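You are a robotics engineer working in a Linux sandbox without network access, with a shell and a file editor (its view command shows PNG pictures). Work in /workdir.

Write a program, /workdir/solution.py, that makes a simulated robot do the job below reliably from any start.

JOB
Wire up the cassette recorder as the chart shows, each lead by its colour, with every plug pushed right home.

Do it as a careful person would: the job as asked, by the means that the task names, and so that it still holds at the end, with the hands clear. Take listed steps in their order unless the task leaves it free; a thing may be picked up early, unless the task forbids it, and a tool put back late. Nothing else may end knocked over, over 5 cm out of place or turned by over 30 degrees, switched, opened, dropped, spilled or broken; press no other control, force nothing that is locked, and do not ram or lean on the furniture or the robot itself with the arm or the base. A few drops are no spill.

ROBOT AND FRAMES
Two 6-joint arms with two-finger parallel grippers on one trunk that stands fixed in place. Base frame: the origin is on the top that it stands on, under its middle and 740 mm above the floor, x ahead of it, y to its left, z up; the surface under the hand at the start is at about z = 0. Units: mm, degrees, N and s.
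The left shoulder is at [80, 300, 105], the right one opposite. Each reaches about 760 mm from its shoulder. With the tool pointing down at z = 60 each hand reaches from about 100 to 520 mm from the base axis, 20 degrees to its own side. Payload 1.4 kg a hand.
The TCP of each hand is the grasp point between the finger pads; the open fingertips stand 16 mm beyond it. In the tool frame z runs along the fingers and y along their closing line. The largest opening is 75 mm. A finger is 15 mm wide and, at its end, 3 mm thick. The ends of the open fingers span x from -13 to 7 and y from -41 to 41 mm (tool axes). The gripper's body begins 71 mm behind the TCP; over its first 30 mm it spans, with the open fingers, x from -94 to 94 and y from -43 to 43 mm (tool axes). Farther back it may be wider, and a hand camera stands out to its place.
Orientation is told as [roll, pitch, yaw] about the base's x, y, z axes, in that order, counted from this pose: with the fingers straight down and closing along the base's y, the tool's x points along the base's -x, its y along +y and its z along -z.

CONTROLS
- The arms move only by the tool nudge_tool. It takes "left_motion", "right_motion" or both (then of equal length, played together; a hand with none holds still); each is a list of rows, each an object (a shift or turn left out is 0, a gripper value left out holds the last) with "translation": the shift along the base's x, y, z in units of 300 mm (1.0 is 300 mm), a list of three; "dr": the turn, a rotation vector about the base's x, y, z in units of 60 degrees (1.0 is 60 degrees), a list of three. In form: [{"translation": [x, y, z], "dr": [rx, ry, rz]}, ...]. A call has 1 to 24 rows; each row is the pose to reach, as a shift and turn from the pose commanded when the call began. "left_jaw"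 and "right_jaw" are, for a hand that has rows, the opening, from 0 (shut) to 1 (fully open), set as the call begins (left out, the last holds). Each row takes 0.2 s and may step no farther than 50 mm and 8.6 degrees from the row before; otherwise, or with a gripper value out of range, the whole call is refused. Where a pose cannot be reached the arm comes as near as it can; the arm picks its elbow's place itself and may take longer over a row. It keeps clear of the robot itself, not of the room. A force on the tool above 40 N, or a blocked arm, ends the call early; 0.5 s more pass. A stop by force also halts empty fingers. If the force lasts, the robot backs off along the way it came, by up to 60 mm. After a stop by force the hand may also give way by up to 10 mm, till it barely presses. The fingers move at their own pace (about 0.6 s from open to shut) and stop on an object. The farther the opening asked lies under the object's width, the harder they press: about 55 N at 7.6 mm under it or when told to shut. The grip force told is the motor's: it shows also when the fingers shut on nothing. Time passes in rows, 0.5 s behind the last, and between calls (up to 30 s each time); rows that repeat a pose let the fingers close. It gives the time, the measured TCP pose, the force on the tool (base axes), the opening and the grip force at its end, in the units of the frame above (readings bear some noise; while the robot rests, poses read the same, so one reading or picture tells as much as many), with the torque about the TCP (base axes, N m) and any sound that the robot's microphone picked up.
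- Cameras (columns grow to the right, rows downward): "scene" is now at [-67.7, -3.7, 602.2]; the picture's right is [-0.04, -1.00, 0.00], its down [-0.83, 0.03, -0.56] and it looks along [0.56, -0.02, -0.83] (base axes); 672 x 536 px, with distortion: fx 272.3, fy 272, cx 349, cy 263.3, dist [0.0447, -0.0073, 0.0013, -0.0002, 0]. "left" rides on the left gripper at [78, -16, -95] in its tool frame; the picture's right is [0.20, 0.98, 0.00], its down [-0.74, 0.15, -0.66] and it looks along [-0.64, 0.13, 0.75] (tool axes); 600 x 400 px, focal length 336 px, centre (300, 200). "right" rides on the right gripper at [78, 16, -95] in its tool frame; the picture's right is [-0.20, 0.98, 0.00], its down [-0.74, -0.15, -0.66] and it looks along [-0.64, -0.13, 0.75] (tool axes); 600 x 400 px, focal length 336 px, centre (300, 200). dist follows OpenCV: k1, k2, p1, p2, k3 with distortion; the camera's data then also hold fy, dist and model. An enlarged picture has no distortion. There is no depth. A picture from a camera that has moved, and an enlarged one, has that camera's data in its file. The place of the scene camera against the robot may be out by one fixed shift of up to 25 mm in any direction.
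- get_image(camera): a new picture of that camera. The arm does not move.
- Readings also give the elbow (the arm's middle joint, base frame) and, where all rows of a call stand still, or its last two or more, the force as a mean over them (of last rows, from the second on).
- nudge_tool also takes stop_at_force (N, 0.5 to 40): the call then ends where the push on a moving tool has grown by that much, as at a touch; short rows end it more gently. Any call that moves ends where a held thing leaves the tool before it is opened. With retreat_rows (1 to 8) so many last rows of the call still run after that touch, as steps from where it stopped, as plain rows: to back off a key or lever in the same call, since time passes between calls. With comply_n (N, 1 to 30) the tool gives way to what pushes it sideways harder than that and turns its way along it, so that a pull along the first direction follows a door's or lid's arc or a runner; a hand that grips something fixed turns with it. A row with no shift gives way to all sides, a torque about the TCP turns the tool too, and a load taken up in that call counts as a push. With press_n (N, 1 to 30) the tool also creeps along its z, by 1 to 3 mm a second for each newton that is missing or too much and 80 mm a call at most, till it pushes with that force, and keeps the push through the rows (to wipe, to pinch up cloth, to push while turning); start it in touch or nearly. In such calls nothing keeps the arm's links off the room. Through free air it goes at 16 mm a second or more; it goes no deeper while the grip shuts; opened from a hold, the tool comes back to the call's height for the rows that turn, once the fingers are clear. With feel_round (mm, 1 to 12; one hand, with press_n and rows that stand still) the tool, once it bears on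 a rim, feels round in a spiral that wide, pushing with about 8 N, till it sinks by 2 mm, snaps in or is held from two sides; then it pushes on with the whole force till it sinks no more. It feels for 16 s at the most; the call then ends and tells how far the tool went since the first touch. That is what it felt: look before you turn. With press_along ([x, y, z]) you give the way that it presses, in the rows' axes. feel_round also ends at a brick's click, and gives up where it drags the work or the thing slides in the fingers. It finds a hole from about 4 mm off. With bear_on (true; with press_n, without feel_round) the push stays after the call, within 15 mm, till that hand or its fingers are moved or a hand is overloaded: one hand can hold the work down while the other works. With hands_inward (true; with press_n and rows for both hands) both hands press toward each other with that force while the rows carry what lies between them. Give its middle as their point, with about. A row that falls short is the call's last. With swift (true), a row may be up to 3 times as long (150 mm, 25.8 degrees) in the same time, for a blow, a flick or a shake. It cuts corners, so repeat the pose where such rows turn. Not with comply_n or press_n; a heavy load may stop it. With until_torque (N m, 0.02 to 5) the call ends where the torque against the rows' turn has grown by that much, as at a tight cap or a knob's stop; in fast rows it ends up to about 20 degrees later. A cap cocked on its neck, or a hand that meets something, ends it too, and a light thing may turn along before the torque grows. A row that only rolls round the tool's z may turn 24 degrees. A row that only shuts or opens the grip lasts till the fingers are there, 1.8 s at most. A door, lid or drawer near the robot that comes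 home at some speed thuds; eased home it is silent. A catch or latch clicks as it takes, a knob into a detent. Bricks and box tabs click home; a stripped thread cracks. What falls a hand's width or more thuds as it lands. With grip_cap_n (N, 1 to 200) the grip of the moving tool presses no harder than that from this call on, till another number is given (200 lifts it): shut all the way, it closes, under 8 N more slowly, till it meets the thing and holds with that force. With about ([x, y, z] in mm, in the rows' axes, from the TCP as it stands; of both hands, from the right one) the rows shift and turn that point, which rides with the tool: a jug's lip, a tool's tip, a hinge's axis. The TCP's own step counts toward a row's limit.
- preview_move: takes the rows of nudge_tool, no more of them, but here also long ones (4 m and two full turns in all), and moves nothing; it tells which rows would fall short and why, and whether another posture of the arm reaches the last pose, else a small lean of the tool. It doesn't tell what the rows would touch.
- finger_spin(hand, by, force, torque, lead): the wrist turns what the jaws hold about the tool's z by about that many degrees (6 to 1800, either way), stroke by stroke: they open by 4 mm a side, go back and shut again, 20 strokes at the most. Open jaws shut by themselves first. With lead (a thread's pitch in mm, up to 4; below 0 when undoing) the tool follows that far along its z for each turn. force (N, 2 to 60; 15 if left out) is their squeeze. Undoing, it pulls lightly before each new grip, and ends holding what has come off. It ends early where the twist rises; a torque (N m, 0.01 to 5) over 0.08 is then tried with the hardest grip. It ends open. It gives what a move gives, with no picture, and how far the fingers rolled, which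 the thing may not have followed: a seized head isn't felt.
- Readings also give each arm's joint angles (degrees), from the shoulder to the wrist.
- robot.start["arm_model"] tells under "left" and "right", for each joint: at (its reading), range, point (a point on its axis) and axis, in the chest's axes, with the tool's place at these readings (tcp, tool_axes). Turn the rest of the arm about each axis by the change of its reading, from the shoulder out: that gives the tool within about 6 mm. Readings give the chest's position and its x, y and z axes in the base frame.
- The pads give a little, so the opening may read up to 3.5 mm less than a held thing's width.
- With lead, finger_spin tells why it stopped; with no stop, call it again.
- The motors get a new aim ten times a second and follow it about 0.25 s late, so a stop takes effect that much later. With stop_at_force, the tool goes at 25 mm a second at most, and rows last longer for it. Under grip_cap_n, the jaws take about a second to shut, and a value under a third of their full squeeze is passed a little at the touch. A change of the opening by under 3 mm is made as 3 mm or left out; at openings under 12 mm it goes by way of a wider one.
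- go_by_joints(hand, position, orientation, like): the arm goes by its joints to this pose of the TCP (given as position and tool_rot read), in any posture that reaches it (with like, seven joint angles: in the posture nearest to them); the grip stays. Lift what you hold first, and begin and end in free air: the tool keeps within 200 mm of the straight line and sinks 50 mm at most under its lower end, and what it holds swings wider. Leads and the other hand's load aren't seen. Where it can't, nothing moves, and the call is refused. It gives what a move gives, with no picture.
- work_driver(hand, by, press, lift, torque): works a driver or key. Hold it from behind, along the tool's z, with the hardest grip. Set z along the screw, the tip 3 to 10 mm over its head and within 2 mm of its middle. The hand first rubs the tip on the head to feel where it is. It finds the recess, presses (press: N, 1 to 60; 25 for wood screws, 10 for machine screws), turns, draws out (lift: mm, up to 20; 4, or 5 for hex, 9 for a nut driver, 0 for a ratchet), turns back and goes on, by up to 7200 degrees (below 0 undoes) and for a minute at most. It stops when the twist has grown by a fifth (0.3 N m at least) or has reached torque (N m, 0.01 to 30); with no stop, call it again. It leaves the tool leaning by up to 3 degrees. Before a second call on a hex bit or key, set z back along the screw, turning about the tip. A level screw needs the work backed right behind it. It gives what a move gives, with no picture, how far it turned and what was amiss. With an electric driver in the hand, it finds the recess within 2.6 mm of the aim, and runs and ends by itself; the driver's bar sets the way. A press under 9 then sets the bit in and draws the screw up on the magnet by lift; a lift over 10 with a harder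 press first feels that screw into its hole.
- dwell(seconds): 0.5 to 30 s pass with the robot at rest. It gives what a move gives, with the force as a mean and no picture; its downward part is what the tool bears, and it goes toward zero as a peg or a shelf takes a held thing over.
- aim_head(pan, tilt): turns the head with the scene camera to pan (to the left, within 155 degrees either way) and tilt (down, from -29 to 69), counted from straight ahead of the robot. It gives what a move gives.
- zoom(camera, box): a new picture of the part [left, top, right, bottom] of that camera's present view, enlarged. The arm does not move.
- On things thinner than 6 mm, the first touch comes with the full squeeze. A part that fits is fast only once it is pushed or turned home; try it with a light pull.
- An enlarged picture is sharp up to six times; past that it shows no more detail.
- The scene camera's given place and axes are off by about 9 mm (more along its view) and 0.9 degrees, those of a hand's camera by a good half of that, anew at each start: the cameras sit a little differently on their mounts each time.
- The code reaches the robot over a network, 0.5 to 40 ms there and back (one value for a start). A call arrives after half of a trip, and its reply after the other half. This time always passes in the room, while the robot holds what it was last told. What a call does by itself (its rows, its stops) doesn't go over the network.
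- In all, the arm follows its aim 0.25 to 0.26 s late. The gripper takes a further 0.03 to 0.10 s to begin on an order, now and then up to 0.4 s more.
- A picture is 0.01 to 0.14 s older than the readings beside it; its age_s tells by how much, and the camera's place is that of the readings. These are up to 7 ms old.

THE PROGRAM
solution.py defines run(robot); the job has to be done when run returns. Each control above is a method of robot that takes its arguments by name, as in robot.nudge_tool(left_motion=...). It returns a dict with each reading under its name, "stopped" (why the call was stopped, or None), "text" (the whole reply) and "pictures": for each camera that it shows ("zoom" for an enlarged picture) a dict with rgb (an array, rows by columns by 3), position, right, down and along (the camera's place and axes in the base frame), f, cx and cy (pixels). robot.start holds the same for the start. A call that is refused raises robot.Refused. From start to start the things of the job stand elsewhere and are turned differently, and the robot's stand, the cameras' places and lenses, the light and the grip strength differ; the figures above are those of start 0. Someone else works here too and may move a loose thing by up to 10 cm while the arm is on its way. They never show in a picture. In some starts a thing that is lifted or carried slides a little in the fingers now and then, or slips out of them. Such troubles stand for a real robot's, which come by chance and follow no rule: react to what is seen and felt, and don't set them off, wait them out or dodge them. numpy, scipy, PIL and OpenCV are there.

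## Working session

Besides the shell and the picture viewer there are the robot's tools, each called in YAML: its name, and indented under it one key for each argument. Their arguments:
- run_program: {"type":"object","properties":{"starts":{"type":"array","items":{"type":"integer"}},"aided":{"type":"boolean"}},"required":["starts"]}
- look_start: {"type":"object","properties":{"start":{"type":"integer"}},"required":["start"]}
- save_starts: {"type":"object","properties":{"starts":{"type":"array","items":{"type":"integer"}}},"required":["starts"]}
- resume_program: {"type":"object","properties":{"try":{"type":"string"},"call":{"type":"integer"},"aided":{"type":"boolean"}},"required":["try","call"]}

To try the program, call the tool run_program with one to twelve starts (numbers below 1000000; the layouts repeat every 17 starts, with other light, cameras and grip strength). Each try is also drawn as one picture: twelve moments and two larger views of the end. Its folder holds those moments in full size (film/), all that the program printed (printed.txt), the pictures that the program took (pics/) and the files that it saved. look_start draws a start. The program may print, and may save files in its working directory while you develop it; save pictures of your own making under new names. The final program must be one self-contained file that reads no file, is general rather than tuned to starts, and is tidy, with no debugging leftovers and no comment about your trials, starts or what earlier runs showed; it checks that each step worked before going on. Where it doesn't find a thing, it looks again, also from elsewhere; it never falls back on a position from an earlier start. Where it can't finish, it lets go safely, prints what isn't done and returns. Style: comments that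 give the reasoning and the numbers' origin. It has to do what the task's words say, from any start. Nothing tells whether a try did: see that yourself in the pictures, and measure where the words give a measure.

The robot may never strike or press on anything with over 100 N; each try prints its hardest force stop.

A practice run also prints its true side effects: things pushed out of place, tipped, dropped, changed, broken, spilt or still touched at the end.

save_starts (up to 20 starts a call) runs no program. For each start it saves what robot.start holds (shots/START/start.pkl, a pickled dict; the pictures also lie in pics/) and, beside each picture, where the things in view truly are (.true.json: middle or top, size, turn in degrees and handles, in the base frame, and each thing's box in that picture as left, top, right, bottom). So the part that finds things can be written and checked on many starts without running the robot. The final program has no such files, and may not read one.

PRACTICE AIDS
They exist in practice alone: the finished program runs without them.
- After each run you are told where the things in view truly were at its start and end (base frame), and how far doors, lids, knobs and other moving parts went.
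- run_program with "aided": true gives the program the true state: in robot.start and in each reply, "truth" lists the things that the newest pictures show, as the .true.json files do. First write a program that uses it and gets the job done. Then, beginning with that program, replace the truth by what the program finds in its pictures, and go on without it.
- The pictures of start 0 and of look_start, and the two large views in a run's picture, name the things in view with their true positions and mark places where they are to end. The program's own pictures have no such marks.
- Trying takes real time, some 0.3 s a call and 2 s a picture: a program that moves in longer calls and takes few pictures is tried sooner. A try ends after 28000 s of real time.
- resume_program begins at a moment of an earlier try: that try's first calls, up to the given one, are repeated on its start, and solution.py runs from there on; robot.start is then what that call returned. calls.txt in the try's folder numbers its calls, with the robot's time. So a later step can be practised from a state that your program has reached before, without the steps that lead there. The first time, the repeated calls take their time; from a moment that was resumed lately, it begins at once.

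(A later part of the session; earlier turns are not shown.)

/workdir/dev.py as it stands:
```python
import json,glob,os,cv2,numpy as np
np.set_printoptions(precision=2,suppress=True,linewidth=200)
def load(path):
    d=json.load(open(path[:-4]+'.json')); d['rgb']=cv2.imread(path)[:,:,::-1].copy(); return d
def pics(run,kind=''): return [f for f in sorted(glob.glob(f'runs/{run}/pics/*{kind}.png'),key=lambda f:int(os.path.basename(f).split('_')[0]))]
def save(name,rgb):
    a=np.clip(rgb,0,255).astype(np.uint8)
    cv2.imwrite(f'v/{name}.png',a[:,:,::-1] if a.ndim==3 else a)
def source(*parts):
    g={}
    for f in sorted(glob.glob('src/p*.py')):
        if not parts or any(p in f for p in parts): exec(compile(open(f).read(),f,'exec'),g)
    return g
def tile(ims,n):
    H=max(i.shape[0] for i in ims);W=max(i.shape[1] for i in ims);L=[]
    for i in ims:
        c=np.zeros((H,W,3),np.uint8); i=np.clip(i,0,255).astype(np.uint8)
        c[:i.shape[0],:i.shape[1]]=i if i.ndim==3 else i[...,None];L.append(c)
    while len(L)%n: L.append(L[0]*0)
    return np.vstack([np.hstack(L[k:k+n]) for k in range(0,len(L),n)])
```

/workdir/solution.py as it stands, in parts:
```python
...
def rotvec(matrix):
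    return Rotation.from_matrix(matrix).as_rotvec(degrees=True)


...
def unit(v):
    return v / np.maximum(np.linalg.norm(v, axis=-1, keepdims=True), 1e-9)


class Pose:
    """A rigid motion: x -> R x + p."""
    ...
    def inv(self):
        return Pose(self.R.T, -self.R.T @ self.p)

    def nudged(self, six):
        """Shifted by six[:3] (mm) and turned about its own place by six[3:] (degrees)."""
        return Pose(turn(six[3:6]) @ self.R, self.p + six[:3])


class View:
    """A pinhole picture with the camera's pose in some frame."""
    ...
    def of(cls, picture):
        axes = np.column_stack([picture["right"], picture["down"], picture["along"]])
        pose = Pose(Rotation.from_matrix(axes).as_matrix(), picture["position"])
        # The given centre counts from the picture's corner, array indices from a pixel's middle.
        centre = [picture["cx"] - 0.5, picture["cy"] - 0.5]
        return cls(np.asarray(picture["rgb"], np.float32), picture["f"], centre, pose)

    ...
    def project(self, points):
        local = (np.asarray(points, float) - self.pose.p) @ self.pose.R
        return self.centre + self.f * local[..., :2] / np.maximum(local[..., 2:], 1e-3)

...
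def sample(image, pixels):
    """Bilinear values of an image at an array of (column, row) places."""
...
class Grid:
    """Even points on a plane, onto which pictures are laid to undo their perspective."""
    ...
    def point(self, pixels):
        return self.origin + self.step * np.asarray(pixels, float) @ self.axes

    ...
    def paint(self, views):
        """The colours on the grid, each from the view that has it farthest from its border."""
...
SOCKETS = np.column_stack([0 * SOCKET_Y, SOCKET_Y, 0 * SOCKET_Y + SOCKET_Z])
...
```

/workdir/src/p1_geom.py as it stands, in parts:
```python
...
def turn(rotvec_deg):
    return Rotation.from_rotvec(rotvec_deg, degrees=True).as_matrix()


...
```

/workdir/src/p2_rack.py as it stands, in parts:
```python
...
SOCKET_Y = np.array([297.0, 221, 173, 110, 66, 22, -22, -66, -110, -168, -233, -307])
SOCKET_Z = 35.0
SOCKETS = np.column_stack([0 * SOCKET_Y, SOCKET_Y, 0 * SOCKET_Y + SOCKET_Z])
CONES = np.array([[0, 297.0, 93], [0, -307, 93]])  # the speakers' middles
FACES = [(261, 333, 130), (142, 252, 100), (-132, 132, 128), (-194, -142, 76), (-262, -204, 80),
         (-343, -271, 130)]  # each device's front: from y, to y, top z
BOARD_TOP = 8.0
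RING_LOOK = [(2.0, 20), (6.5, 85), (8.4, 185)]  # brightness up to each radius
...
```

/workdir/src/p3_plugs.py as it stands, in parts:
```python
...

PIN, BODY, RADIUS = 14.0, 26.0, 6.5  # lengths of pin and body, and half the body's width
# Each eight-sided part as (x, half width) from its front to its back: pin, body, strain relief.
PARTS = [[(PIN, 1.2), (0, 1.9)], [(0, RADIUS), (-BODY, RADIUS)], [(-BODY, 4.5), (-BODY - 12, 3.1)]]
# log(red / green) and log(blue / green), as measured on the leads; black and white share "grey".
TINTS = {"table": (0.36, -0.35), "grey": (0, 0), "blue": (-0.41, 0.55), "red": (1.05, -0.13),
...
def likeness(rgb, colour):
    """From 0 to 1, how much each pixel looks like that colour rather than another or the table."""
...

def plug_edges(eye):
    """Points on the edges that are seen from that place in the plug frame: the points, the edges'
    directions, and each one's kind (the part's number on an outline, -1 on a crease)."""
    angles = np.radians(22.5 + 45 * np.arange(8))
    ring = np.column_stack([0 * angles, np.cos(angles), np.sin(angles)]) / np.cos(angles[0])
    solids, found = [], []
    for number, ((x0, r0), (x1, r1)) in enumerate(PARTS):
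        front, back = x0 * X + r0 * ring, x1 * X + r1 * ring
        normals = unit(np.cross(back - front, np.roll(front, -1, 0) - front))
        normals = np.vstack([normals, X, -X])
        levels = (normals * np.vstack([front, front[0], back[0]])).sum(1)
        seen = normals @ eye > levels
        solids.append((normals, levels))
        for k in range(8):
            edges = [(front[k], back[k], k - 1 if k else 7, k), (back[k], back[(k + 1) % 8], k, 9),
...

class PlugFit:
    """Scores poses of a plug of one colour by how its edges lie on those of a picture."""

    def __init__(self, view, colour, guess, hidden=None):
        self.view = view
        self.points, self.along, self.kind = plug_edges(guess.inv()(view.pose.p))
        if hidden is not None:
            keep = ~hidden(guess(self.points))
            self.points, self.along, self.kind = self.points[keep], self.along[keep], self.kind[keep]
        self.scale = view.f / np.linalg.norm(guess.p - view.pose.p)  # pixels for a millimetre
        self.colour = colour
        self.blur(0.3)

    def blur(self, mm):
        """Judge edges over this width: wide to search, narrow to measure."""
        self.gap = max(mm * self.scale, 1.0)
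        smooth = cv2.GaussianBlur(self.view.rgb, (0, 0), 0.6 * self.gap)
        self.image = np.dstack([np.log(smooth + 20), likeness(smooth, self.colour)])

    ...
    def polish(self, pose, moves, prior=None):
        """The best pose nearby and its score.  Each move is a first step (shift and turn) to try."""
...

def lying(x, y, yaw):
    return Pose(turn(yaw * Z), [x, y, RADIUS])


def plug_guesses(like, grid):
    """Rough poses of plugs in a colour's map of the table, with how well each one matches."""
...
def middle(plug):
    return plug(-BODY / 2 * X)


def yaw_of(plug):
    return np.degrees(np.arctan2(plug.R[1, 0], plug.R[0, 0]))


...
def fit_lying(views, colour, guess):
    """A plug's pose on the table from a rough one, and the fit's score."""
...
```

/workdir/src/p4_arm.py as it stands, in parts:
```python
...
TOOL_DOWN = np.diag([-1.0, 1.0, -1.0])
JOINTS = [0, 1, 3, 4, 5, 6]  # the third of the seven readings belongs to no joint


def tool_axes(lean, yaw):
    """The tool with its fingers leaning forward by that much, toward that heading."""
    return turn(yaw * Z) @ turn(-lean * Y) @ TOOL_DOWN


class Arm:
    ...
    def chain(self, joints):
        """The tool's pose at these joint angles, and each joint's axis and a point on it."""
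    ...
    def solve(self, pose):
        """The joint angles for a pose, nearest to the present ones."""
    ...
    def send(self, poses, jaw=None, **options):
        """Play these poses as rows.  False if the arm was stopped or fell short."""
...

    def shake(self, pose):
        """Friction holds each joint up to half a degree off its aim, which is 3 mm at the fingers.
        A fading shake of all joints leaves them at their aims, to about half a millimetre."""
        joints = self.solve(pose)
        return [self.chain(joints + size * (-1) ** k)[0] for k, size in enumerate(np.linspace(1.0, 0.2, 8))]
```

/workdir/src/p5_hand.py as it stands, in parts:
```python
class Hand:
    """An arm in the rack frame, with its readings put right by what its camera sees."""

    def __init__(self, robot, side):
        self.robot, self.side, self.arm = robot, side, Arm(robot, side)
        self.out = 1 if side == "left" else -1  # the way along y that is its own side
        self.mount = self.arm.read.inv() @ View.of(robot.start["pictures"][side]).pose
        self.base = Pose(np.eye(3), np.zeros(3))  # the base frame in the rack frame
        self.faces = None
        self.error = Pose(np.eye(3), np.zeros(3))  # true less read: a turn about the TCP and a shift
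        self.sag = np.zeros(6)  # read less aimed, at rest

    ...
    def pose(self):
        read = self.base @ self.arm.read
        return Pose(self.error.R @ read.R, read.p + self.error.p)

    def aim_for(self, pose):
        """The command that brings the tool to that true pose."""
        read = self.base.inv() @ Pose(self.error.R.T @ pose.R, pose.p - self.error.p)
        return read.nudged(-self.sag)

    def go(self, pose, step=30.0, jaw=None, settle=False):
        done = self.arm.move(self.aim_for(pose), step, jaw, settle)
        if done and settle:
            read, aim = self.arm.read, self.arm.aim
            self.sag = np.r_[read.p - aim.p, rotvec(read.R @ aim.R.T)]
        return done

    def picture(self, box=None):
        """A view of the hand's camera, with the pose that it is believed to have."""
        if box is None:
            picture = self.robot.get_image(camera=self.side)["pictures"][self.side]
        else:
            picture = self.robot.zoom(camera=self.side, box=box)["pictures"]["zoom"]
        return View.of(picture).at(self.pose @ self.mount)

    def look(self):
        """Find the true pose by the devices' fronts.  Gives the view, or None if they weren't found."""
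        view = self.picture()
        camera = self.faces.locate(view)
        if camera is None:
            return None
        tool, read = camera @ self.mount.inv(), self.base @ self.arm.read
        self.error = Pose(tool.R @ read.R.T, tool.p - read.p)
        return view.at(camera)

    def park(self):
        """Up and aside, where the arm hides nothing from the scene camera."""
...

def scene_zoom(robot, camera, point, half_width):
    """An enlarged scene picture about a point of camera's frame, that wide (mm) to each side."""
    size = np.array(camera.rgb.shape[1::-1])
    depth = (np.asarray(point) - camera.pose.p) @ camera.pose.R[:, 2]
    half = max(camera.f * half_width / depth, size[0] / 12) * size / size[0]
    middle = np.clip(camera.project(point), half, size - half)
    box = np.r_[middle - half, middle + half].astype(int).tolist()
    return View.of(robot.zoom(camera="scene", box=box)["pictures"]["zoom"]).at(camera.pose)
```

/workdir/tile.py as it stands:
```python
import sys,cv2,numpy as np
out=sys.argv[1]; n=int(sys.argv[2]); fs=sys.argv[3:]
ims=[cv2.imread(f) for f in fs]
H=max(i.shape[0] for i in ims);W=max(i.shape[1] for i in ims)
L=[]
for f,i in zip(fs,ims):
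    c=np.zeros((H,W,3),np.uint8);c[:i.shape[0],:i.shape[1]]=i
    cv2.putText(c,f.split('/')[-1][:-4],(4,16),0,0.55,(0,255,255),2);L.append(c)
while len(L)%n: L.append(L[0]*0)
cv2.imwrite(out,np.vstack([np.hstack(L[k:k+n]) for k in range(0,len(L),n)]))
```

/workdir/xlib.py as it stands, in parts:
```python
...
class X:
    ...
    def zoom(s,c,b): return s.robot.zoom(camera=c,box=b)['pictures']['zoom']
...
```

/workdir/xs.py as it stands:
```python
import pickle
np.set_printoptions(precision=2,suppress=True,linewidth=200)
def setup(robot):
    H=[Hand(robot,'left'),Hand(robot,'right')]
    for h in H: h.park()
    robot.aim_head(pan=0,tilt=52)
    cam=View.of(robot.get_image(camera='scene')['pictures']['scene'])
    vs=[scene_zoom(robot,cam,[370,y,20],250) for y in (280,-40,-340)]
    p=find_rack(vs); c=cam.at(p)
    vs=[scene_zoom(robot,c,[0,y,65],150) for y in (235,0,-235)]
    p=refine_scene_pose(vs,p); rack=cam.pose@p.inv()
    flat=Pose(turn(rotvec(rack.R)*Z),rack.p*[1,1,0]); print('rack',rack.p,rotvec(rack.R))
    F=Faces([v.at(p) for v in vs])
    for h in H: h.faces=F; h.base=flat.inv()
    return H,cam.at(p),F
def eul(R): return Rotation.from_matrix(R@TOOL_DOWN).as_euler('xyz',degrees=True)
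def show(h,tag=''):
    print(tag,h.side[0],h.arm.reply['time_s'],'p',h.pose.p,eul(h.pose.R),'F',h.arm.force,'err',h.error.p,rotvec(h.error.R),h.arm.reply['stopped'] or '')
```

```bash
cd /workdir && python3 - <<'EOF'
s=open('src/p3_plugs.py').read()
s=s.replace('''PIN, BODY, RADIUS = 14.0, 26.0, 6.5  # lengths of pin and body, and half the body's width
# Each eight-sided part as (x, half width) from its front to its back: pin, body, strain relief.
PARTS = [[(PIN, 1.2), (0, 1.9)], [(0, RADIUS), (-BODY, RADIUS)], [(-BODY, 4.5), (-BODY - 12, 3.1)]]
''','''BODY, RELIEF, RADIUS = 26.0, 12.0, 6.0  # lengths of body and strain relief; half the body's width
''')
s=s.replace('''def plug_edges(eye):''','''def pin_size(colour):
    """The pin's length and half width: the black lead has stubby power plugs."""
    return (9.5, 2.5) if colour == "black" else (14.0, 1.6)


def plug_edges(colour, eye):''')
s=s.replace('''    solids, found = [], []
    for number, ((x0, r0), (x1, r1)) in enumerate(PARTS):''','''    length, thick = pin_size(colour)
    # Pin, body and relief are all eight-sided: (x, half width) at each one's front and back.
    parts = [[(length - 0.5, 0.8 * thick), (0, thick)], [(0, RADIUS), (-BODY, RADIUS)],
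             [(-BODY, 4.1), (-BODY - RELIEF, 2.6)]]
    solids, found = [], []
    for number, ((x0, r0), (x1, r1)) in enumerate(parts):''')
s=s.replace("plug_edges(guess.inv()","plug_edges(colour, guess.inv()")
open('src/p3_plugs.py','w').write(s)

s=open('src/p4_arm.py').read()
s=s.replace('''JOINTS = [0, 1, 3, 4, 5, 6]  # the third of the seven readings belongs to no joint
''','''JOINTS = [0, 1, 3, 4, 5, 6]  # the third of the seven readings belongs to no joint
STIFFNESS = np.array([80, 80, 80, 10, 10, 10.0])  # N m for each radian that a joint is held off its aim
''')
s=s.replace('''    def shake(self, pose):''','''    def strained(self, pose, point, force, dither=0.0):
        """The command with which the arm, held at that pose, pushes with that force at that point.
        A command that merely lay beyond the pose would fold the soft wrist and push askew."""
        joints = self.solve(pose)
        _, axes, points = self.chain(joints)
        torques = np.cross(axes, point - points) @ force / 1000
        return self.chain(joints + np.degrees(torques / STIFFNESS) + dither)[0]

    def shake(self, pose):''')
open('src/p4_arm.py','w').write(s)

s=open('src/p5_hand.py').read()
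s=s.replace('''class Hand:
''','''# One finger's outline as the hand's camera sees it, in the tool frame with y from its inner face:
# down the outer edge, across the tip and up the front edge, which flares forward.
FINGER = np.array([[6, 11.8, -20], [6, 7.6, -10], [6, 5.8, 0], [6, 4.2, 9], [6, 3.1, 16], [6, 0, 16],
                   [-4.5, 0, 16], [-13.6, 0, 6], [-22.8, 0, -6]])


def camera_offset(view, width):
    """How far a hand's camera sits off its given place, by the fingers in its view (tool frame)."""
    shares = (np.arange(5)[:, None, None] + 0.5) / 5
    steps = np.diff(FINGER, axis=0)
    points = (FINGER[:-1] + shares * steps + width / 2 * Y).reshape(-1, 3)
    along = np.tile(unit(steps), (5, 1))
    points, along = np.r_[points, points * [1, -1, 1]], np.r_[along, along * [1, -1, 1]]
    normal = unit(view.project(points + along) - view.project(points))[:, ::-1] * [1, -1]

    def scorer(gap):
        image = np.log(cv2.GaussianBlur(view.rgb, (0, 0), gap / 2) + 20)

        def score(shifts):
            pixels = view.project(points - shifts[:, None])
            step = sample(image, pixels + gap * normal) - sample(image, pixels - gap * normal)
            return np.tanh(np.linalg.norm(step, axis=-1) / 0.5).mean(-1)
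        return score
    millimetre = view.f / 130  # in pixels, at the fingers' distance
    sideways, depths = np.arange(-14, 14.1, 0.8), np.arange(-18, 18.1, 2)
    shifts = np.array(list(itertools.product(sideways, sideways, depths))) @ view.pose.R.T
    rough, fine = shifts[scorer(0.8 * millimetre)(shifts).argmax()], scorer(0.3 * millimetre)
    best = minimize(lambda shift: -fine(shift[None])[0], rough, method="Nelder-Mead",
                    options={"initial_simplex": rough + 0.7 * np.eye(4, 3, -1), "xatol": 0.03})
    return best.x, -best.fun


def behind_fingers(points, eye, width):
    """Which points (tool frame) the fingers hide from that place."""
    rays = points[:, None] + np.arange(0.5, 60)[:, None] * unit(eye - points)[:, None]
    x, y, z = rays[..., 0], abs(rays[..., 1]) - width / 2, rays[..., 2]
    thick = np.interp(z, FINGER[:5, 2], FINGER[:5, 1])
    return ((y > 0.3) & (y < thick) & (z < 16) & (x < 6) & (x > -4.5 - 0.9 * (16 - z))).any(1)


class Hand:
''')
s=s.replace('''    def look(self):''','''    def close_up(self, point, half_width):
        """An enlarged view about a point of the rack frame, that wide (mm) to each side."""
        box = zoom_box(self.lens.at(self.pose @ self.mount), point, half_width)
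        return self.picture(box)

    def calibrate(self):
        """Put the camera's given place right by the open fingers.  Gives how well they matched."""
        view = self.close_up(self.pose.p, 62)
        shift, score = camera_offset(view.at(self.mount), self.arm.width)
        self.mount = Pose(self.mount.R, self.mount.p + shift)
        return score

    def look(self):''')
s=s.replace('''        self.mount = self.arm.read.inv() @ View.of(robot.start["pictures"][side]).pose
''','''        self.lens = View.of(robot.start["pictures"][side])
        self.mount = self.arm.read.inv() @ self.lens.pose
''')
s=s[:s.index('def scene_zoom')]+'''def zoom_box(camera, point, half_width):
    """The box of a camera's picture that shows that much (mm) to each side of a point."""
    size = np.array(camera.rgb.shape[1::-1])
    depth = max((np.asarray(point) - camera.pose.p) @ camera.pose.R[:, 2], 1)
    half = np.clip(camera.f * half_width / depth, size[0] / 12, size[0] / 2) * size / size[0]
    centre = np.clip(camera.project(point), half, size - half)
    return np.r_[centre - half, centre + half].astype(int).tolist()


def scene_zoom(robot, camera, point, half_width):
    """An enlarged scene picture about a point of the frame in which the camera is given."""
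    box = zoom_box(camera, point, half_width)
    return View.of(robot.zoom(camera="scene", box=box)["pictures"]["zoom"]).at(camera.pose)


'''
open('src/p5_hand.py','w').write(s)
s=open('xs.py').read()
s=s.replace("    for h in H: h.park()\n","    for h in H: m=h.mount.p; print('calib',h.calibrate(),h.mount.p-m); h.park()\n")
s+='''
CNT=[0]
def draw(fit,pose,name,k=1):
    im=cv2.resize(np.clip(fit.view.rgb,0,255).astype(np.uint8),None,fx=k,fy=k,interpolation=cv2.INTER_CUBIC)
    for p,kd in zip(fit.view.project(pose(fit.points)),fit.kind): cv2.circle(im,tuple(((p+.5)*k-.5).round().astype(int)),1,(255,0,255) if kd>=0 else (0,255,255),-1)
    CNT[0]+=1; cv2.imwrite(f'd{CNT[0]:03d}_{name}.png',im[:,:,::-1])
    pickle.dump((fit.colour,fit.view.rgb.astype(np.uint8),fit.view.f,fit.view.centre,fit.view.pose.R,fit.view.pose.p,pose.R,pose.p),open(f'd{CNT[0]:03d}_{name}.pkl','wb'))
'''
open('xs.py','w').write(s)
EOF
cat > e.py <<'EOF'
LEAN,GRIP,TOUCH=46,25,15.5
def find(robot,cam,colour,y):
    vs=[scene_zoom(robot,cam,[-100,y,10],170)]
    G=Grid([-12,y+170,8],-Y,-X,(340,220),1.0); im,seen=G.paint(vs)
    out=[fit_lying(vs,colour,g) for s,g in plug_guesses(likeness(im,colour)*seen,G) if s>1.2]
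    return sorted([p for p,s in out if s>.2],key=lambda p:-p.p[1])
def held(h,colour,guess,name):
    v=h.close_up(h.pose(guess(-20*X)),24).at(h.mount)
    fit=PlugFit(v,colour,guess,lambda P:behind_fingers(P,h.mount.p,2*RADIUS))
    fit.blur(.6); ex,ey,ez=guess.R.T
    sh=np.array([a*ex+b*ey+c*ez for a in (-4,-2,0,2,4) for b in np.arange(-1.5,1.6,.5) for c in np.arange(-4,4.1,.5)])
    p=guess.nudged(np.r_[sh[fit.score(guess,sh).argmax()],0,0,0])
    for w in (.4,.15):
        fit.blur(w)
        p,s=fit.polish(p,[np.r_[ex,0,0,0],np.r_[.3*ey,0,0,0],np.r_[.3*ez,0,0,0],np.r_[.35*ez,ey*-.8]],None)
    draw(fit,p,name); print(name,'held',p.p,'moved',(p.p-guess.p)@guess.R,rotvec(guess.R.T@p.R),round(s,2),'w',h.arm.width)
    return p
def pick(h,colour,plug):
    def grasp(plug,z): return Pose(tool_axes(LEAN,yaw_of(plug)),plug(-GRIP*X)*[1,1,0]+z*Z)
    g=grasp(plug,100); h.go(Pose(g.R,[min(g.p[0],-90),g.p[1],130]),jaw=30,step=45); h.look()
    h.go(grasp(plug,70)); h.look(); h.go(grasp(plug,45),settle=True); ok=h.look(); show(h,f'hover {ok is not None}')
    v=h.close_up(middle(plug),45); fit=PlugFit(v,colour,plug); fit.blur(1.2)
    ex,ey,ez=plug.R.T
    sh=np.array([a*ex+b*ey+c*ez for a in (-4,0,4) for b in np.arange(-8,8.1,1) for c in np.arange(-6,6.1,1)])
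    p=plug.nudged(np.r_[sh[fit.score(plug,sh).argmax()],0,0,0])
    for w in (.8,.3):
        fit.blur(w); p,s=fit.polish(p,[np.r_[2*ex,0,0,0],np.r_[.5*ey,0,0,0],np.r_[.5*ez,0,0,0],[0,0,0,0,0,2]])
    draw(fit,p,'hover'); print('hover fit',(p.p-plug.p)@plug.R,yaw_of(p)-yaw_of(plug),round(s,2))
    dz=p.p[2]-RADIUS
    h.go(grasp(p,TOUCH+dz+4),settle=True); h.go(grasp(p,TOUCH+dz-4)); h.look(); show(h,'down')
    h.arm.send([h.arm.aim]*4,jaw=0); h.look(); show(h,'shut')
    q=h.pose.inv()@p; ax=unit(q.R[:,0]*[1,0,1]); q=Pose(np.column_stack([ax,Y,np.cross(ax,Y)]),q.p*[1,0,1])
    q=held(h,colour,q,'table')
    h.go(grasp(p,80)); return held(h,colour,q,'lifted')
def plug_in(h,colour,q,k):
    L=pin_size(colour)[0]
    def at(x,dz=0): return Pose(np.eye(3),SOCKETS[k]+[x,0,dz])@q.inv()
    def tip(): return h.pose(q(L*X))-SOCKETS[k]
    h.go(at(-L-25,35)); h.look(); h.go(at(-L-10),settle=True); q=held(h,colour,q,'front')
    for i in range(3):
        h.look(); print('tip',tip(),rotvec((h.pose@q).R))
        if np.linalg.norm(tip()[1:])<.4: break
        h.go(at(-L-10),settle=True)
    a=h.arm; fx=h.base.inv().R@h.error.R.T@X
    def cmd(x,F,d): P=h.aim_for(at(x)); return a.strained(P,P(q(L*X)),F*fx,d)
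    def rep(tag):
        t0=tip(); e=h.error; ok=h.look(); print(tag,'tip read',t0,'seen',tip(),rotvec((h.pose@q).R),'F',a.force,a.reply['stopped'] or '',[l for l in a.reply['text'].split('\n') if 'sound' in l or 'click' in l]); h.error=e
    a.send([cmd(-L+x,0,.5*(-1)**i) for i,x in enumerate(np.linspace(-9,-1.5,8))]+[cmd(-L-1.5,0,0)]); rep('near')
    a.send([cmd(-L+x,F,.5*(-1)**i) for i,(x,F) in enumerate(zip(np.linspace(-1,4,10),np.linspace(0,3,10)))]+[cmd(-L+4,3,0)]); rep('touch')
    if tip()[0]>2:
        a.send([cmd(x,3,.4*(-1)**i) for i,x in enumerate(np.linspace(-L+4,0,6))]+[cmd(0,3,0)]); rep('in')
        F0=3
        for F in (8,14,20,26,32):
            a.send([cmd(0,f,0) for f in np.linspace(F0,F,3)]); F0=F; rep(f'F{F}')
        held(h,colour,q,'pushed')
        a.send([cmd(0,f,0) for f in np.linspace(F0,0,6)]); rep('eased')
        a.send([a.aim]*3,jaw=28); rep('open')
        h.go(at(-15,40))
    else:
        h.go(at(-L-15))
def run(robot):
    H,cam,F=setup(robot); h=H[0]
    for colour,i,k,y in (('white',0,1,170),('white',-1,4,150),('blue',0,0,280)):
        P=find(robot,cam,colour,y); print(colour,[(p.p,round(yaw_of(p))) for p in P])
        q=pick(h,colour,P[i]); plug_in(h,colour,q,k)
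        h.park(); scene_zoom(robot,cam,SOCKETS[k],60)
EOF
cat src/p* xs.py e.py > solution.py
```

```text
(no output)
```

run_program:
  starts: [0]

```text
start 0: the program crashed; ended at 51 s after 58 calls; force stops 0; side effects: white lead a is still touched; picture: runs/014_start0/film.png
truly, at the start (base frame, mm): white lead middle [229.0, 98.0, 3.0]; white plug middle [316.0, 151.0, 6.0], turned -76.0 degrees; white plug middle [331.0, 93.0, 6.0], turned -76.0 degrees; red lead middle [215.0, -8.0, 3.0]; red plug middle [310.0, 31.0, 6.0], turned -85.0 degrees; red plug middle [315.0, -28.0, 6.0], turned -85.0 degrees; blue lead middle [177.0, 239.0, 3.0]; blue plug middle [276.0, 262.0, 6.0], turned -94.0 degrees; blue plug middle [272.0, 202.0, 6.0], turned -94.0 degrees; green lead middle [245.0, -361.0, 3.0]; green plug middle [324.0, -298.0, 6.0], turned -69.0 degrees; green plug middle [346.0, -353.0, 6.0], turned -69.0 degrees; yellow lead middle [227.0, -121.0, 3.0]; yellow plug middle [318.0, -75.0, 6.0], turned -81.0 degrees; yellow plug middle [328.0, -134.0, 6.0], turned -81.0 degrees; black lead middle [196.0, -199.0, 3.0]
truly, at the end (base frame, mm): white lead middle [277.0, 164.0, 15.0]; white plug middle [392.0, 174.0, 39.0], turned -89.0 degrees; white plug middle [338.0, 90.0, 7.0], turned -111.0 degrees; red lead middle [215.0, -8.0, 3.0]; red plug middle [310.0, 31.0, 6.0], turned -85.0 degrees; red plug middle [315.0, -28.0, 6.0], turned -85.0 degrees; blue lead middle [177.0, 239.0, 3.0]; blue plug middle [276.0, 262.0, 6.0], turned -94.0 degrees; blue plug middle [272.0, 202.0, 7.0], turned -94.0 degrees; green lead middle [245.0, -361.0, 3.0]; green plug middle [324.0, -298.0, 6.0], turned -69.0 degrees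; green plug middle [346.0, -353.0, 6.0], turned -69.0 degrees; yellow lead middle [227.0, -121.0, 3.0]; yellow plug middle [318.0, -75.0, 6.0], turned -81.0 degrees; yellow plug middle [328.0, -134.0, 6.0], turned -81.0 degrees; black lead middle [196.0, -199.0, 3.0]
4.23] [ -0.94 -46.43  14.87] F [-0.2 -0.4  0.2] err [ 2.47 -4.27 -2.57] [-0.23 -0.3  -0.26] 
shut l 21.3 p [-102.39  197.24   13.34] [  0.68 -46.49  13.99] F [0.1 0.2 0.8] err [ 2.7  -3.91 -2.46] [-0.17 -0.24 -0.16] 
table held [-4.99 -0.12 18.73] moved [-6.1  -0.12  0.15] [ 0.   -0.04  0.  ] 0.16 w 11.7
lifted held [-9.73 -0.45 22.26] moved [ 5.81 -0.33  1.  ] [ 0.   -0.11  0.  ] 0.16 w 11.7
front held [-10.03  -0.1   24.94] moved [ 2.15  0.35 -1.64] [ 0.   -0.48  0.  ] 0.22 w 11.7
tip [-8.78 -1.01 -2.51] [-0.03 -0.53 -0.35]
tip [-9.09 -0.52  0.7 ] [-0.19 -0.04 -0.18]
tip [-10.48   0.87  -0.34] [0.16 0.07 0.16]
near tip read [-1.85  0.6   0.59] seen [-2.29 -0.71  0.99] [-0.24 -0.11  0.01] F [0.3 0.2 0.3]  []
touch tip read [4.06 1.53 0.66] seen [3.08 0.06 0.4 ] [-0.31 -0.07  0.07] F [-1.3  0.3 -1.4]  []
in tip read [9.23 2.03 0.39] seen [8.02 0.06 0.11] [ 0.12  0.68 -0.21] F [-5.7  0.5  2.2]  []
F8 tip read [11.42  2.2   1.43] seen [9.11 0.07 0.07] [ 0.14  0.48 -0.13] F [-11.4   1.3   2.6]  []
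F14 tip read [15.74  2.59  2.5 ] seen [12.5   0.11  0.22] [ 0.24 -0.16  0.16] F [-11.7   1.8  -1.3]  []
F20 tip read [17.7   2.75  3.67] seen [13.64  0.12  0.23] [ 0.09 -0.28  0.14] F [-21.2   0.5   0.7]  []
F26 tip read [19.24  3.44  4.38] seen [13.64  0.13  0.21] [ 0.12 -0.27  0.11] F [-27.7   0.6  -0.6]  []
F32 tip read [13.26  1.11  0.56] seen [13.09  0.2   0.66] [-0.65  0.46  0.03] F [ 0.   0.4 -2.4] stopped in row 3 (left hand): the arm was blocked; the commanded pose is now the measured one []
pushed held [-11.08   0.43  26.9 ] moved [ 2.14  0.53 -0.6 ] [ 0.   -0.11  0.  ] 0.21 w 11.7
Traceback (most recent call last):
  File "solution.py", line 777, in run
    q=pick(h,colour,P[i]); plug_in(h,colour,q,k)
                           ~~~~~~~^^^^^^^^^^^^^^
  File "solution.py", line 768, in plug_in
    a.send([cmd(0,f,0) for f in np.linspace(F0,0,6)]); rep('eased')
    ~~~~~~^^^^^^^^^^^^^^^^^^^^^^^^^^^^^^^^^^^^^^^^^^^
  File "solution.py", line 531, in send
    reply = self.robot.nudge_tool(**request)
Refused: row 1 steps farther than a row can; nothing moved
```

```bash
cd /workdir && head -12 runs/014_start0/printed.txt; python3 tile.py v/a.png 3 runs/014_start0/d0*.png
```

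```text
calib 0.7643974423408508 [ 0.02 -4.08 -1.37]
calib 0.5688850283622742 [ 1.88 -1.43 -5.98]
rack [404.92 -54.32   2.31] [ 0.63  0.66 -0.82]
white [(array([-80.06, 200.81,   6.  ]), 14), (array([-65.34, 142.98,   6.  ]), 15)]
hover True l 15.7 p [-104.17  195.42   44.34] [  0.1  -45.82  14.43] F [ 0.2  0.5 -0.3] err [ 2.1  -4.71 -2.36] [-0.24 -0.18 -0.17] 
hover fit [ 0.61 -0.04 -2.11] -0.050069767717353386 0.58
down l 19.6 p [-101.38  193.7    14.23] [ -0.94 -46.43  14.87] F [-0.2 -0.4  0.2] err [ 2.47 -4.27 -2.57] [-0.23 -0.3  -0.26] 
shut l 21.3 p [-102.39  197.24   13.34] [  0.68 -46.49  13.99] F [0.1 0.2 0.8] err [ 2.7  -3.91 -2.46] [-0.17 -0.24 -0.16] 
table held [-4.99 -0.12 18.73] moved [-6.1  -0.12  0.15] [ 0.   -0.04  0.  ] 0.16 w 11.7
lifted held [-9.73 -0.45 22.26] moved [ 5.81 -0.33  1.  ] [ 0.   -0.11  0.  ] 0.16 w 11.7
front held [-10.03  -0.1   24.94] moved [ 2.15  0.35 -1.64] [ 0.   -0.48  0.  ] 0.22 w 11.7
tip [-8.78 -1.01 -2.51] [-0.03 -0.53 -0.35]
```

View /workdir/v/a.png

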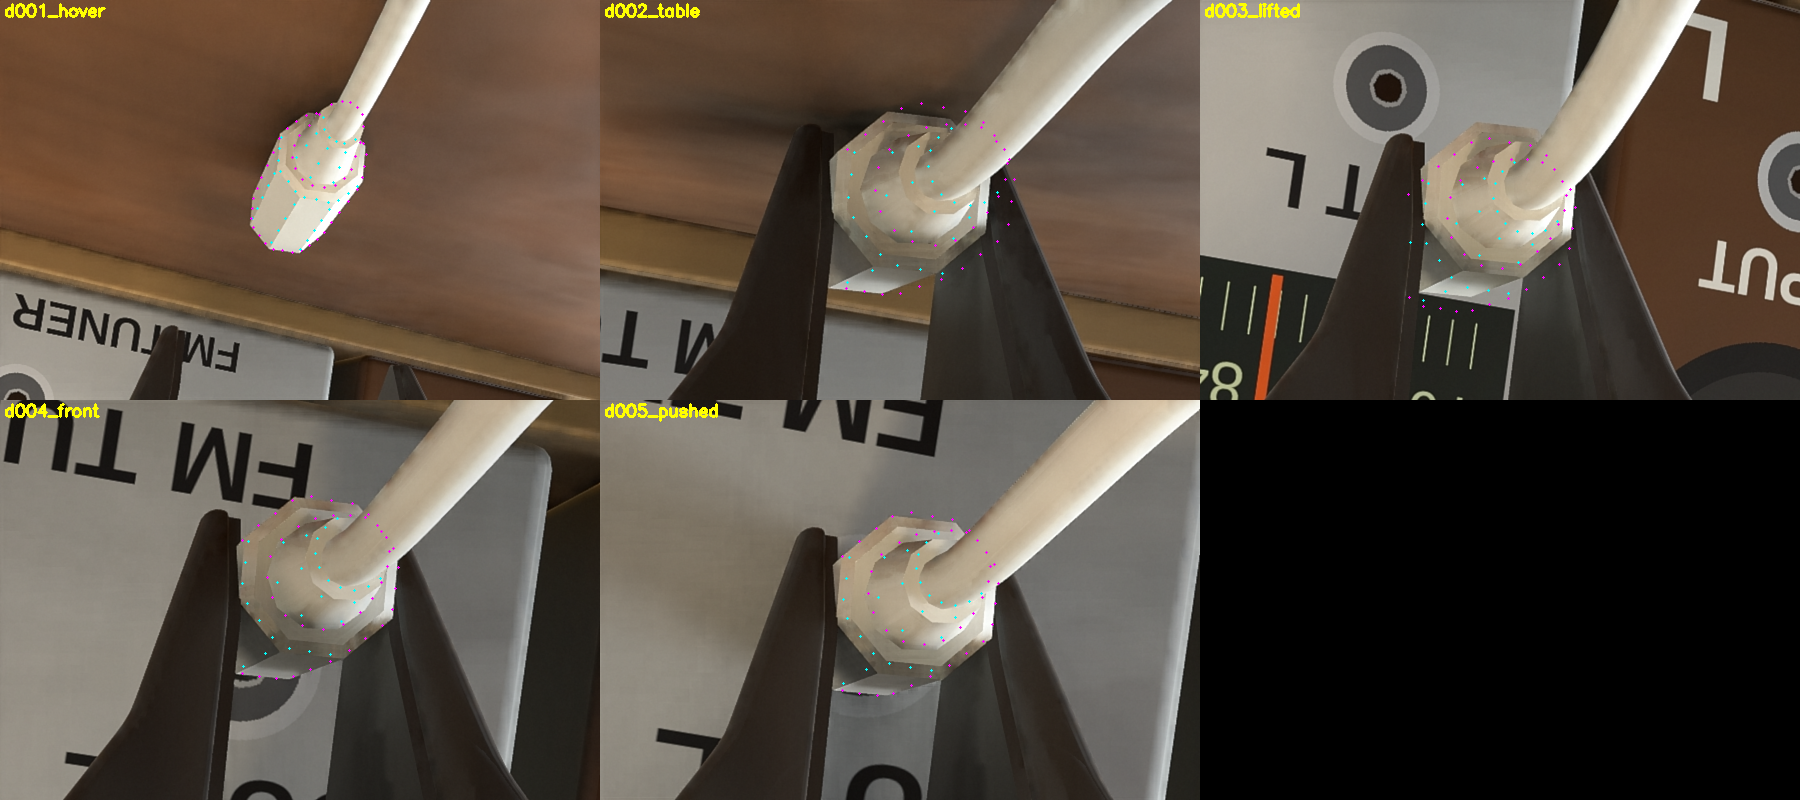

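```bash
cd /workdir && cat > t.py <<'EOF'
from dev import *
import pickle,time
g=source('p1','p2','p3'); globals().update(g)
D=pickle.load(open('v/survey.pkl','rb'))
for run,L in D.items():
    vs=[View(a.astype(np.float32),f,c,Pose(R,p)) for a,f,c,R,p in L]
    st=int(run.split('start')[1]); T=[t for t in json.load(open(f'shots/{st}/pics/000_scene.true.json'))['things'] if t['name'].endswith('plug')]
    G=Grid([-12,480,8],-Y,-X,(920,300),1.0); im,seen=G.paint(vs[:3]); A=[];B=[]
    for c in ('blue','white','red','yellow','green'):
        P=[fit_lying(vs[:3],c,gs)[0] for s,gs in plug_guesses(likeness(im,c)*seen,G)[:2]]
        t=[t['centre'] for t in T if t['name']==c+' plug']
        if len(t)==2:
            A+=sorted([p(-12*X) for p in P],key=lambda p:p[1]); B+=sorted(t,key=lambda p:p[1])
    a=np.array(A)[:,:2]@[1,1j]; b=np.array(B)[:,:2]@[1,1j]
    k=np.polyfit(a,b,1); print(run,len(a),'scale',abs(k[0]).round(4),'dz',((abs(k[0])-1)*vs[0].pose.p[2]).round(1),'res',abs(np.polyval(k,a)-b).max().round(2),k[1].round(1),np.angle(k[0],deg=True).round(2))
EOF
time python3 t.py
```

```text
009_start11 10 scale 1.0047 dz 2.8 res 0.78 (408.1-148j) -0.02
009_start15 10 scale 1.0045 dz 2.6 res 0.62 (408-47.4j) -0.01
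009_start2 10 scale 1.0052 dz 3.1 res 0.8 (408+53.1j) -0.0
009_start3 10 scale 1.0039 dz 2.4 res 0.77 (407.8+53j) 0.04
009_start7 10 scale 1.0062 dz 3.7 res 0.71 (408.2-148j) 0.04
012_start0 10 scale 1.0033 dz 2.0 res 0.73 (408-47.4j) -0.05
012_start10 10 scale 1.004 dz 2.4 res 0.64 (408-47.4j) -0.01
real	0m6.715s
user	0m6.577s
sys	0m0.563s
```

```bash
cd /workdir && python3 - <<'EOF'
s=open('src/p2_rack.py').read()
s=s.replace("SOCKET_Z = 35.0","SOCKET_Z = 38.0").replace("[[0, 297.0, 93], [0, -307, 93]]","[[0, 297.0, 96], [0, -307, 96]]")
s=s.replace("""[(261, 333, 130), (142, 252, 100), (-132, 132, 128), (-194, -142, 76), (-262, -204, 80),
         (-343, -271, 130)]""","""[(261, 333, 133), (142, 252, 103), (-132, 132, 131), (-194, -142, 79), (-262, -204, 83),
         (-343, -271, 133)]""").replace("BOARD_TOP = 8.0","BOARD_TOP = 11.0")
open('src/p2_rack.py','w').write(s)
EOF
sed -i 's/Pose(R,p)) for a,f,c,R,p in L/Pose(R,p+3*Z)) for a,f,c,R,p in L/' t.py && python3 t.py; python3 - <<'EOF'
import cv2
a=cv2.imread('/workdir/runs/014_start0/d005_pushed.png');b=cv2.imread('/workdir/runs/014_start0/d003_lifted.png')
import pickle,numpy as np
ims=[]
for n in ('d003_lifted','d005_pushed'):
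    d=pickle.load(open(f'/workdir/runs/014_start0/{n}.pkl','rb')); ims.append(cv2.resize(d[1][90:330,190:430,::-1],None,fx=3,fy=3,interpolation=cv2.INTER_CUBIC)); print(d[2])
cv2.imwrite('/workdir/v/a.png',np.hstack(ims))
EOF
```

```text
009_start11 10 scale 0.9997 dz -0.2 res 0.77 (405.8-147.2j) -0.02
009_start15 10 scale 0.9994 dz -0.3 res 0.63 (405.6-47.1j) -0.01
009_start2 10 scale 1.0 dz 0.0 res 0.71 (405.6+52.9j) 0.01
009_start3 10 scale 0.999 dz -0.6 res 0.61 (405.5+52.7j) 0.04
009_start7 10 scale 1.0011 dz 0.6 res 0.72 (405.8-147.2j) 0.04
012_start0 10 scale 0.9983 dz -1.1 res 0.74 (405.6-47.2j) -0.05
012_start10 10 scale 0.9989 dz -0.6 res 0.65 (405.7-47.2j) -0.01
1539.2
1626.1
```

View /workdir/v/a.png

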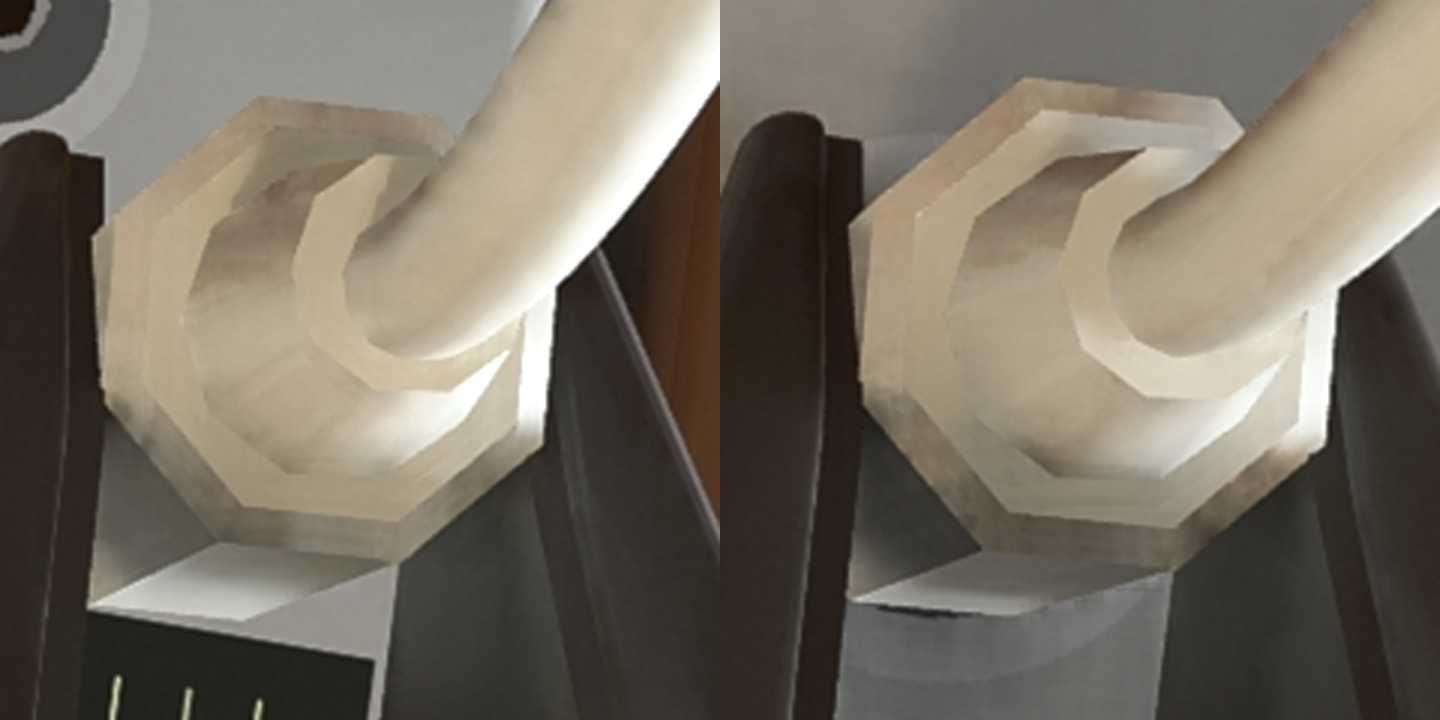

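```bash
cd /workdir && python3 - <<'EOF'
s=open('src/p3_plugs.py').read()
a=s.index('def plug_edges'); b=s.index('class PlugFit')
s=s[:a]+'''def plug_edges(colour, eye, spacing):
    """Points that far apart on the edges that are seen from that place in the plug frame: the
    points, the edges' directions, and each one's kind (the part's number on an outline, -1 inside)."""
    length, thick = pin_size(colour)
    # Pin, body and strain relief: the number of sides, and (x, half width) from front to back.
    parts = [(16, [(length - 0.5, 0.8 * thick), (0, thick)]),
             (8, [(0, 5.0), (-1, RADIUS), (1 - BODY, RADIUS), (-BODY, 5.0)]),
             (16, [(-BODY, 4.1), (-BODY - RELIEF, 2.7)])]
    solids, found = [], []
    for number, (sides, profile) in enumerate(parts):
        angles = (np.arange(sides) + 0.5) * 2 * np.pi / sides
        ring = np.column_stack([0 * angles, np.cos(angles), np.sin(angles)]) / np.cos(angles[0])
        corners = np.array([x * X + half * ring for x, half in profile])
        nexts = np.roll(corners, -1, 1)
        normals = unit(np.cross(corners[1:] - corners[:-1], nexts[:-1] - corners[:-1]))
        normals = np.concatenate([[0 * ring + X], normals, [0 * ring - X]])
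        levels = (normals * np.concatenate([corners[:1], corners])).sum(-1)
        seen = normals @ eye > levels
        solids.append((normals.reshape(-1, 3), levels.ravel()))
        for j, k in np.ndindex(corners.shape[:2]):
            edges = [(nexts[j, k], seen[j, k], seen[j + 1, k])]
            if j + 1 < len(corners) and (sides == 8 or seen[j + 1, k] != seen[j + 1, k - 1]):
                edges.append((corners[j + 1, k], seen[j + 1, k], seen[j + 1, k - 1]))
            for end, one, other in edges:
                start = corners[j, k]
                count = round(np.linalg.norm(np.cross(end - start, unit(start - eye))) / spacing + 0.3)
                inside = one and other or (number, j) == (2, 0)
                for share in (np.arange(count if one or other else 0) + 0.5) / max(count, 1):
                    found.append([*start + share * (end - start), *unit(end - start),
                                  -1 if inside else number, number])
    found = np.array(found)
    rays = found[:, None, :3] + np.arange(0.5, 50)[:, None] * unit(eye - found[:, None, :3])
    for number, (normals, levels) in enumerate(solids):
        clear = (found[:, 7] == number) | ~(rays @ normals.T < levels).all(-1).any(-1)
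        found, rays = found[clear], rays[clear]
    return found[:, :3], found[:, 3:6], found[:, 6]


'''+s[b:]
s=s.replace("plug_edges(colour, guess.inv()(view.pose.p))","plug_edges(colour, guess.inv()(view.pose.p), 1.5)")
s=s.replace("def lying(x, y, yaw):",'''def lying(x, y, yaw):''')
open('src/p3_plugs.py','w').write(s)
s=open('src/p5_hand.py').read()
s=s.replace('''class Hand:
''','''def fit_held(view, colour, guess):
    """The pose of a plug between the fingers, from a view of its back and a rough pose, all in the
    tool frame; and how well it matched.  The flat pads leave it free only to slide and to pitch."""
    points, along, _ = plug_edges(colour, guess.inv()(view.pose.p), 0.8)
    clear = ~behind_fingers(guess(points), view.pose.p, 2 * RADIUS)
    points, along = points[clear] + BODY * X, along[clear]
    back = guess(-BODY * X)
    sight = back - view.pose.p
    normal = unit(view.project(guess(points + along - BODY * X)) - view.project(guess(points - BODY * X)))
    normal = normal[:, ::-1] * [1, -1]
    # The slides: along the line of sight, sideways and up.  The pitch is about the body's back.
    slides = np.array([unit(sight), Y, guess.R[:, 2]])

    def scorer(width, weights):
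        gap = width * view.f / np.linalg.norm(sight)
        image = np.log(cv2.GaussianBlur(view.rgb, (0, 0), 0.6 * gap) + 20)
        used = weights > 0

        def score(shifts, pitch):
            turned = points[used] @ (turn(pitch * Y) @ guess.R).T
            pixels = view.project(back + (shifts @ slides)[:, None] + turned)
            step = sample(image, pixels + gap * normal[used]) - sample(image, pixels - gap * normal[used])
            edge = np.tanh(np.linalg.norm(step, axis=-1) / 0.3) @ weights[used] / weights.sum()
            return edge - 0.02 * (back + shifts @ slides)[:, 1] ** 2  # it lies midway between the pads
        return score
    rear = (abs(points[:, 0]) < 1.5) * 1.0
    shifts = np.array(list(itertools.product(np.arange(-9, 9.1, 1.5), np.arange(-2, 2.1, 0.25),
                                             np.arange(-5, 5.1, 0.25))))
    shift = shifts[scorer(0.25, rear)(shifts, 0).argmax()]
    score = scorer(0.15, np.where(points[:, 0] > BODY - 1.5, 2.0, 1.0))
    pitch = max(np.arange(-12, 12.1, 0.4), key=lambda pitch: score(shift[None], pitch)[0] - 3e-4 * pitch ** 2)
    start = np.r_[shift, pitch]
    best = minimize(lambda x: -score(x[None, :3], x[3])[0], start, method="Nelder-Mead",
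                    options={"initial_simplex": start + np.eye(5, 4, -1) * [1.5, 0.15, 0.15, 0.5], "xatol": 0.02})
    R = turn(best.x[3] * Y) @ guess.R
    return Pose(R, back + best.x[:3] @ slides + BODY * R[:, 0]), -best.fun


class Hand:
''')
open('src/p5_hand.py','w').write(s)
EOF
cat > th.py <<'EOF'
from dev import *
import pickle,time,sys
g=source(); globals().update(g)
ims=[]
for f in sys.argv[1:]:
    c,rgb,fo,ce,R,p,qR,qp=pickle.load(open(f,'rb')); v=View(rgb.astype(np.float32),fo,ce,Pose(R,p))
    R0=tool_axes(46,0).T; guess=Pose(R0,R0@[25,0,-8.5])
    t0=time.time(); q,s=fit_held(v,c,guess)
    print(f.split('/')[-1],c,(q.p@R0),round(rotvec(q.R@R0.T)[1],2),round(s,2),round(time.time()-t0,2))
    im=np.clip(v.rgb*(2.5 if c=='black' else 1),0,255).astype(np.uint8); P,_,_=plug_edges(c,q.inv()(p),.8); P=q(P); P=P[~behind_fingers(P,p,12)]
    for x in v.project(P): cv2.circle(im,tuple(x.round().astype(int)),1,(255,0,255),-1)
    im=im[60:350,160:450].copy(); cv2.putText(im,f.split('/')[-1][:-4],(2,14),0,.5,(0,255,255),1); ims.append(im)
save('a',tile(ims,6))
EOF
python3 th.py runs/014_start0/d00[2-5]*.pkl
```

```text
d002_table.pkl white [21.42 -0.59 -9.53] -0.18 0.58 0.21
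d003_lifted.pkl white [21.38 -0.59 -9.27] -0.64 0.5 0.14
d004_front.pkl white [21.42 -0.54 -9.6 ] -0.03 0.53 0.13
d005_pushed.pkl white [ 21.61  -0.56 -10.19] 1.5 0.55 0.12
```

View /workdir/v/a.png

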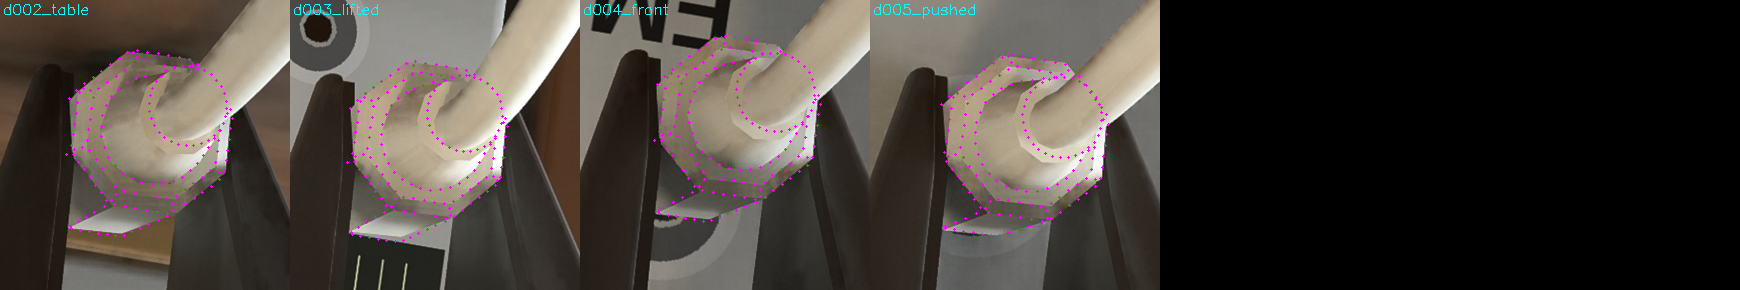

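```bash
cd /workdir && grep -h -i -m3 "short" runs/00[5-6]*/printed.txt runs/011_start0/printed.txt | cut -c1-420 | head -6; grep -h "preview" runs/*/calls.txt | head -2 | cut -c1-300; python3 - <<'EOF'
import pickle
s=pickle.load(open('shots/0/start.pkl','rb')); print(s['arm_model']['left']['range'])
EOF
cat > t.py <<'EOF'
from dev import *
import pickle
g=source('p1'); globals().update(g)
ims=[]
for i in range(17):
    s=pickle.load(open(f'shots/{i}/start.pkl','rb')); ims.append(s['pictures']['scene']['rgb'][130:400,300:672])
save('a',tile(ims,5))
EOF
python3 t.py
```

```text
{'stopped': None, 'text': "left hand would fall short: row 12, 13, 14, 15, 16, 17, 18, 19 (row 12: the arm would meet the robot's body; short by 5.0 mm and 0.0 degrees; no clear posture reaches the last pose from here)", 'left hand would fall short': "row 12, 13, 14, 15, 16, 17, 18, 19 (row 12: the arm would meet the robot's body; short by 5.0 mm and 0.0 degrees; no clear posture reaches the last pose from here)", 'p
 left 7.6 [278.8, 60.4, 131.1] [-17.9, -10.1, -88.8] F [-0.6, 0.1, -0.1] w 12.8 0.0 q [43.3, 24.1, 0.0, 74.6, 87.5, 70.5, -48.2] None [('left hand out of reach, approached as far as the arm can', 'row 5 (row 5: joint 4 at its end (1 is at the shoulder); short by 6.0 mm and 4.0 degrees)')]
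2 1.6 s preview_move
3 1.6 s preview_move
[[-148.0, 173.0], [-88.0, 118.0], [0.0, 0.0], [2.0, 175.0], [-88.0, 88.0], [2.0, 178.0], [-118.0, 118.0]]
```

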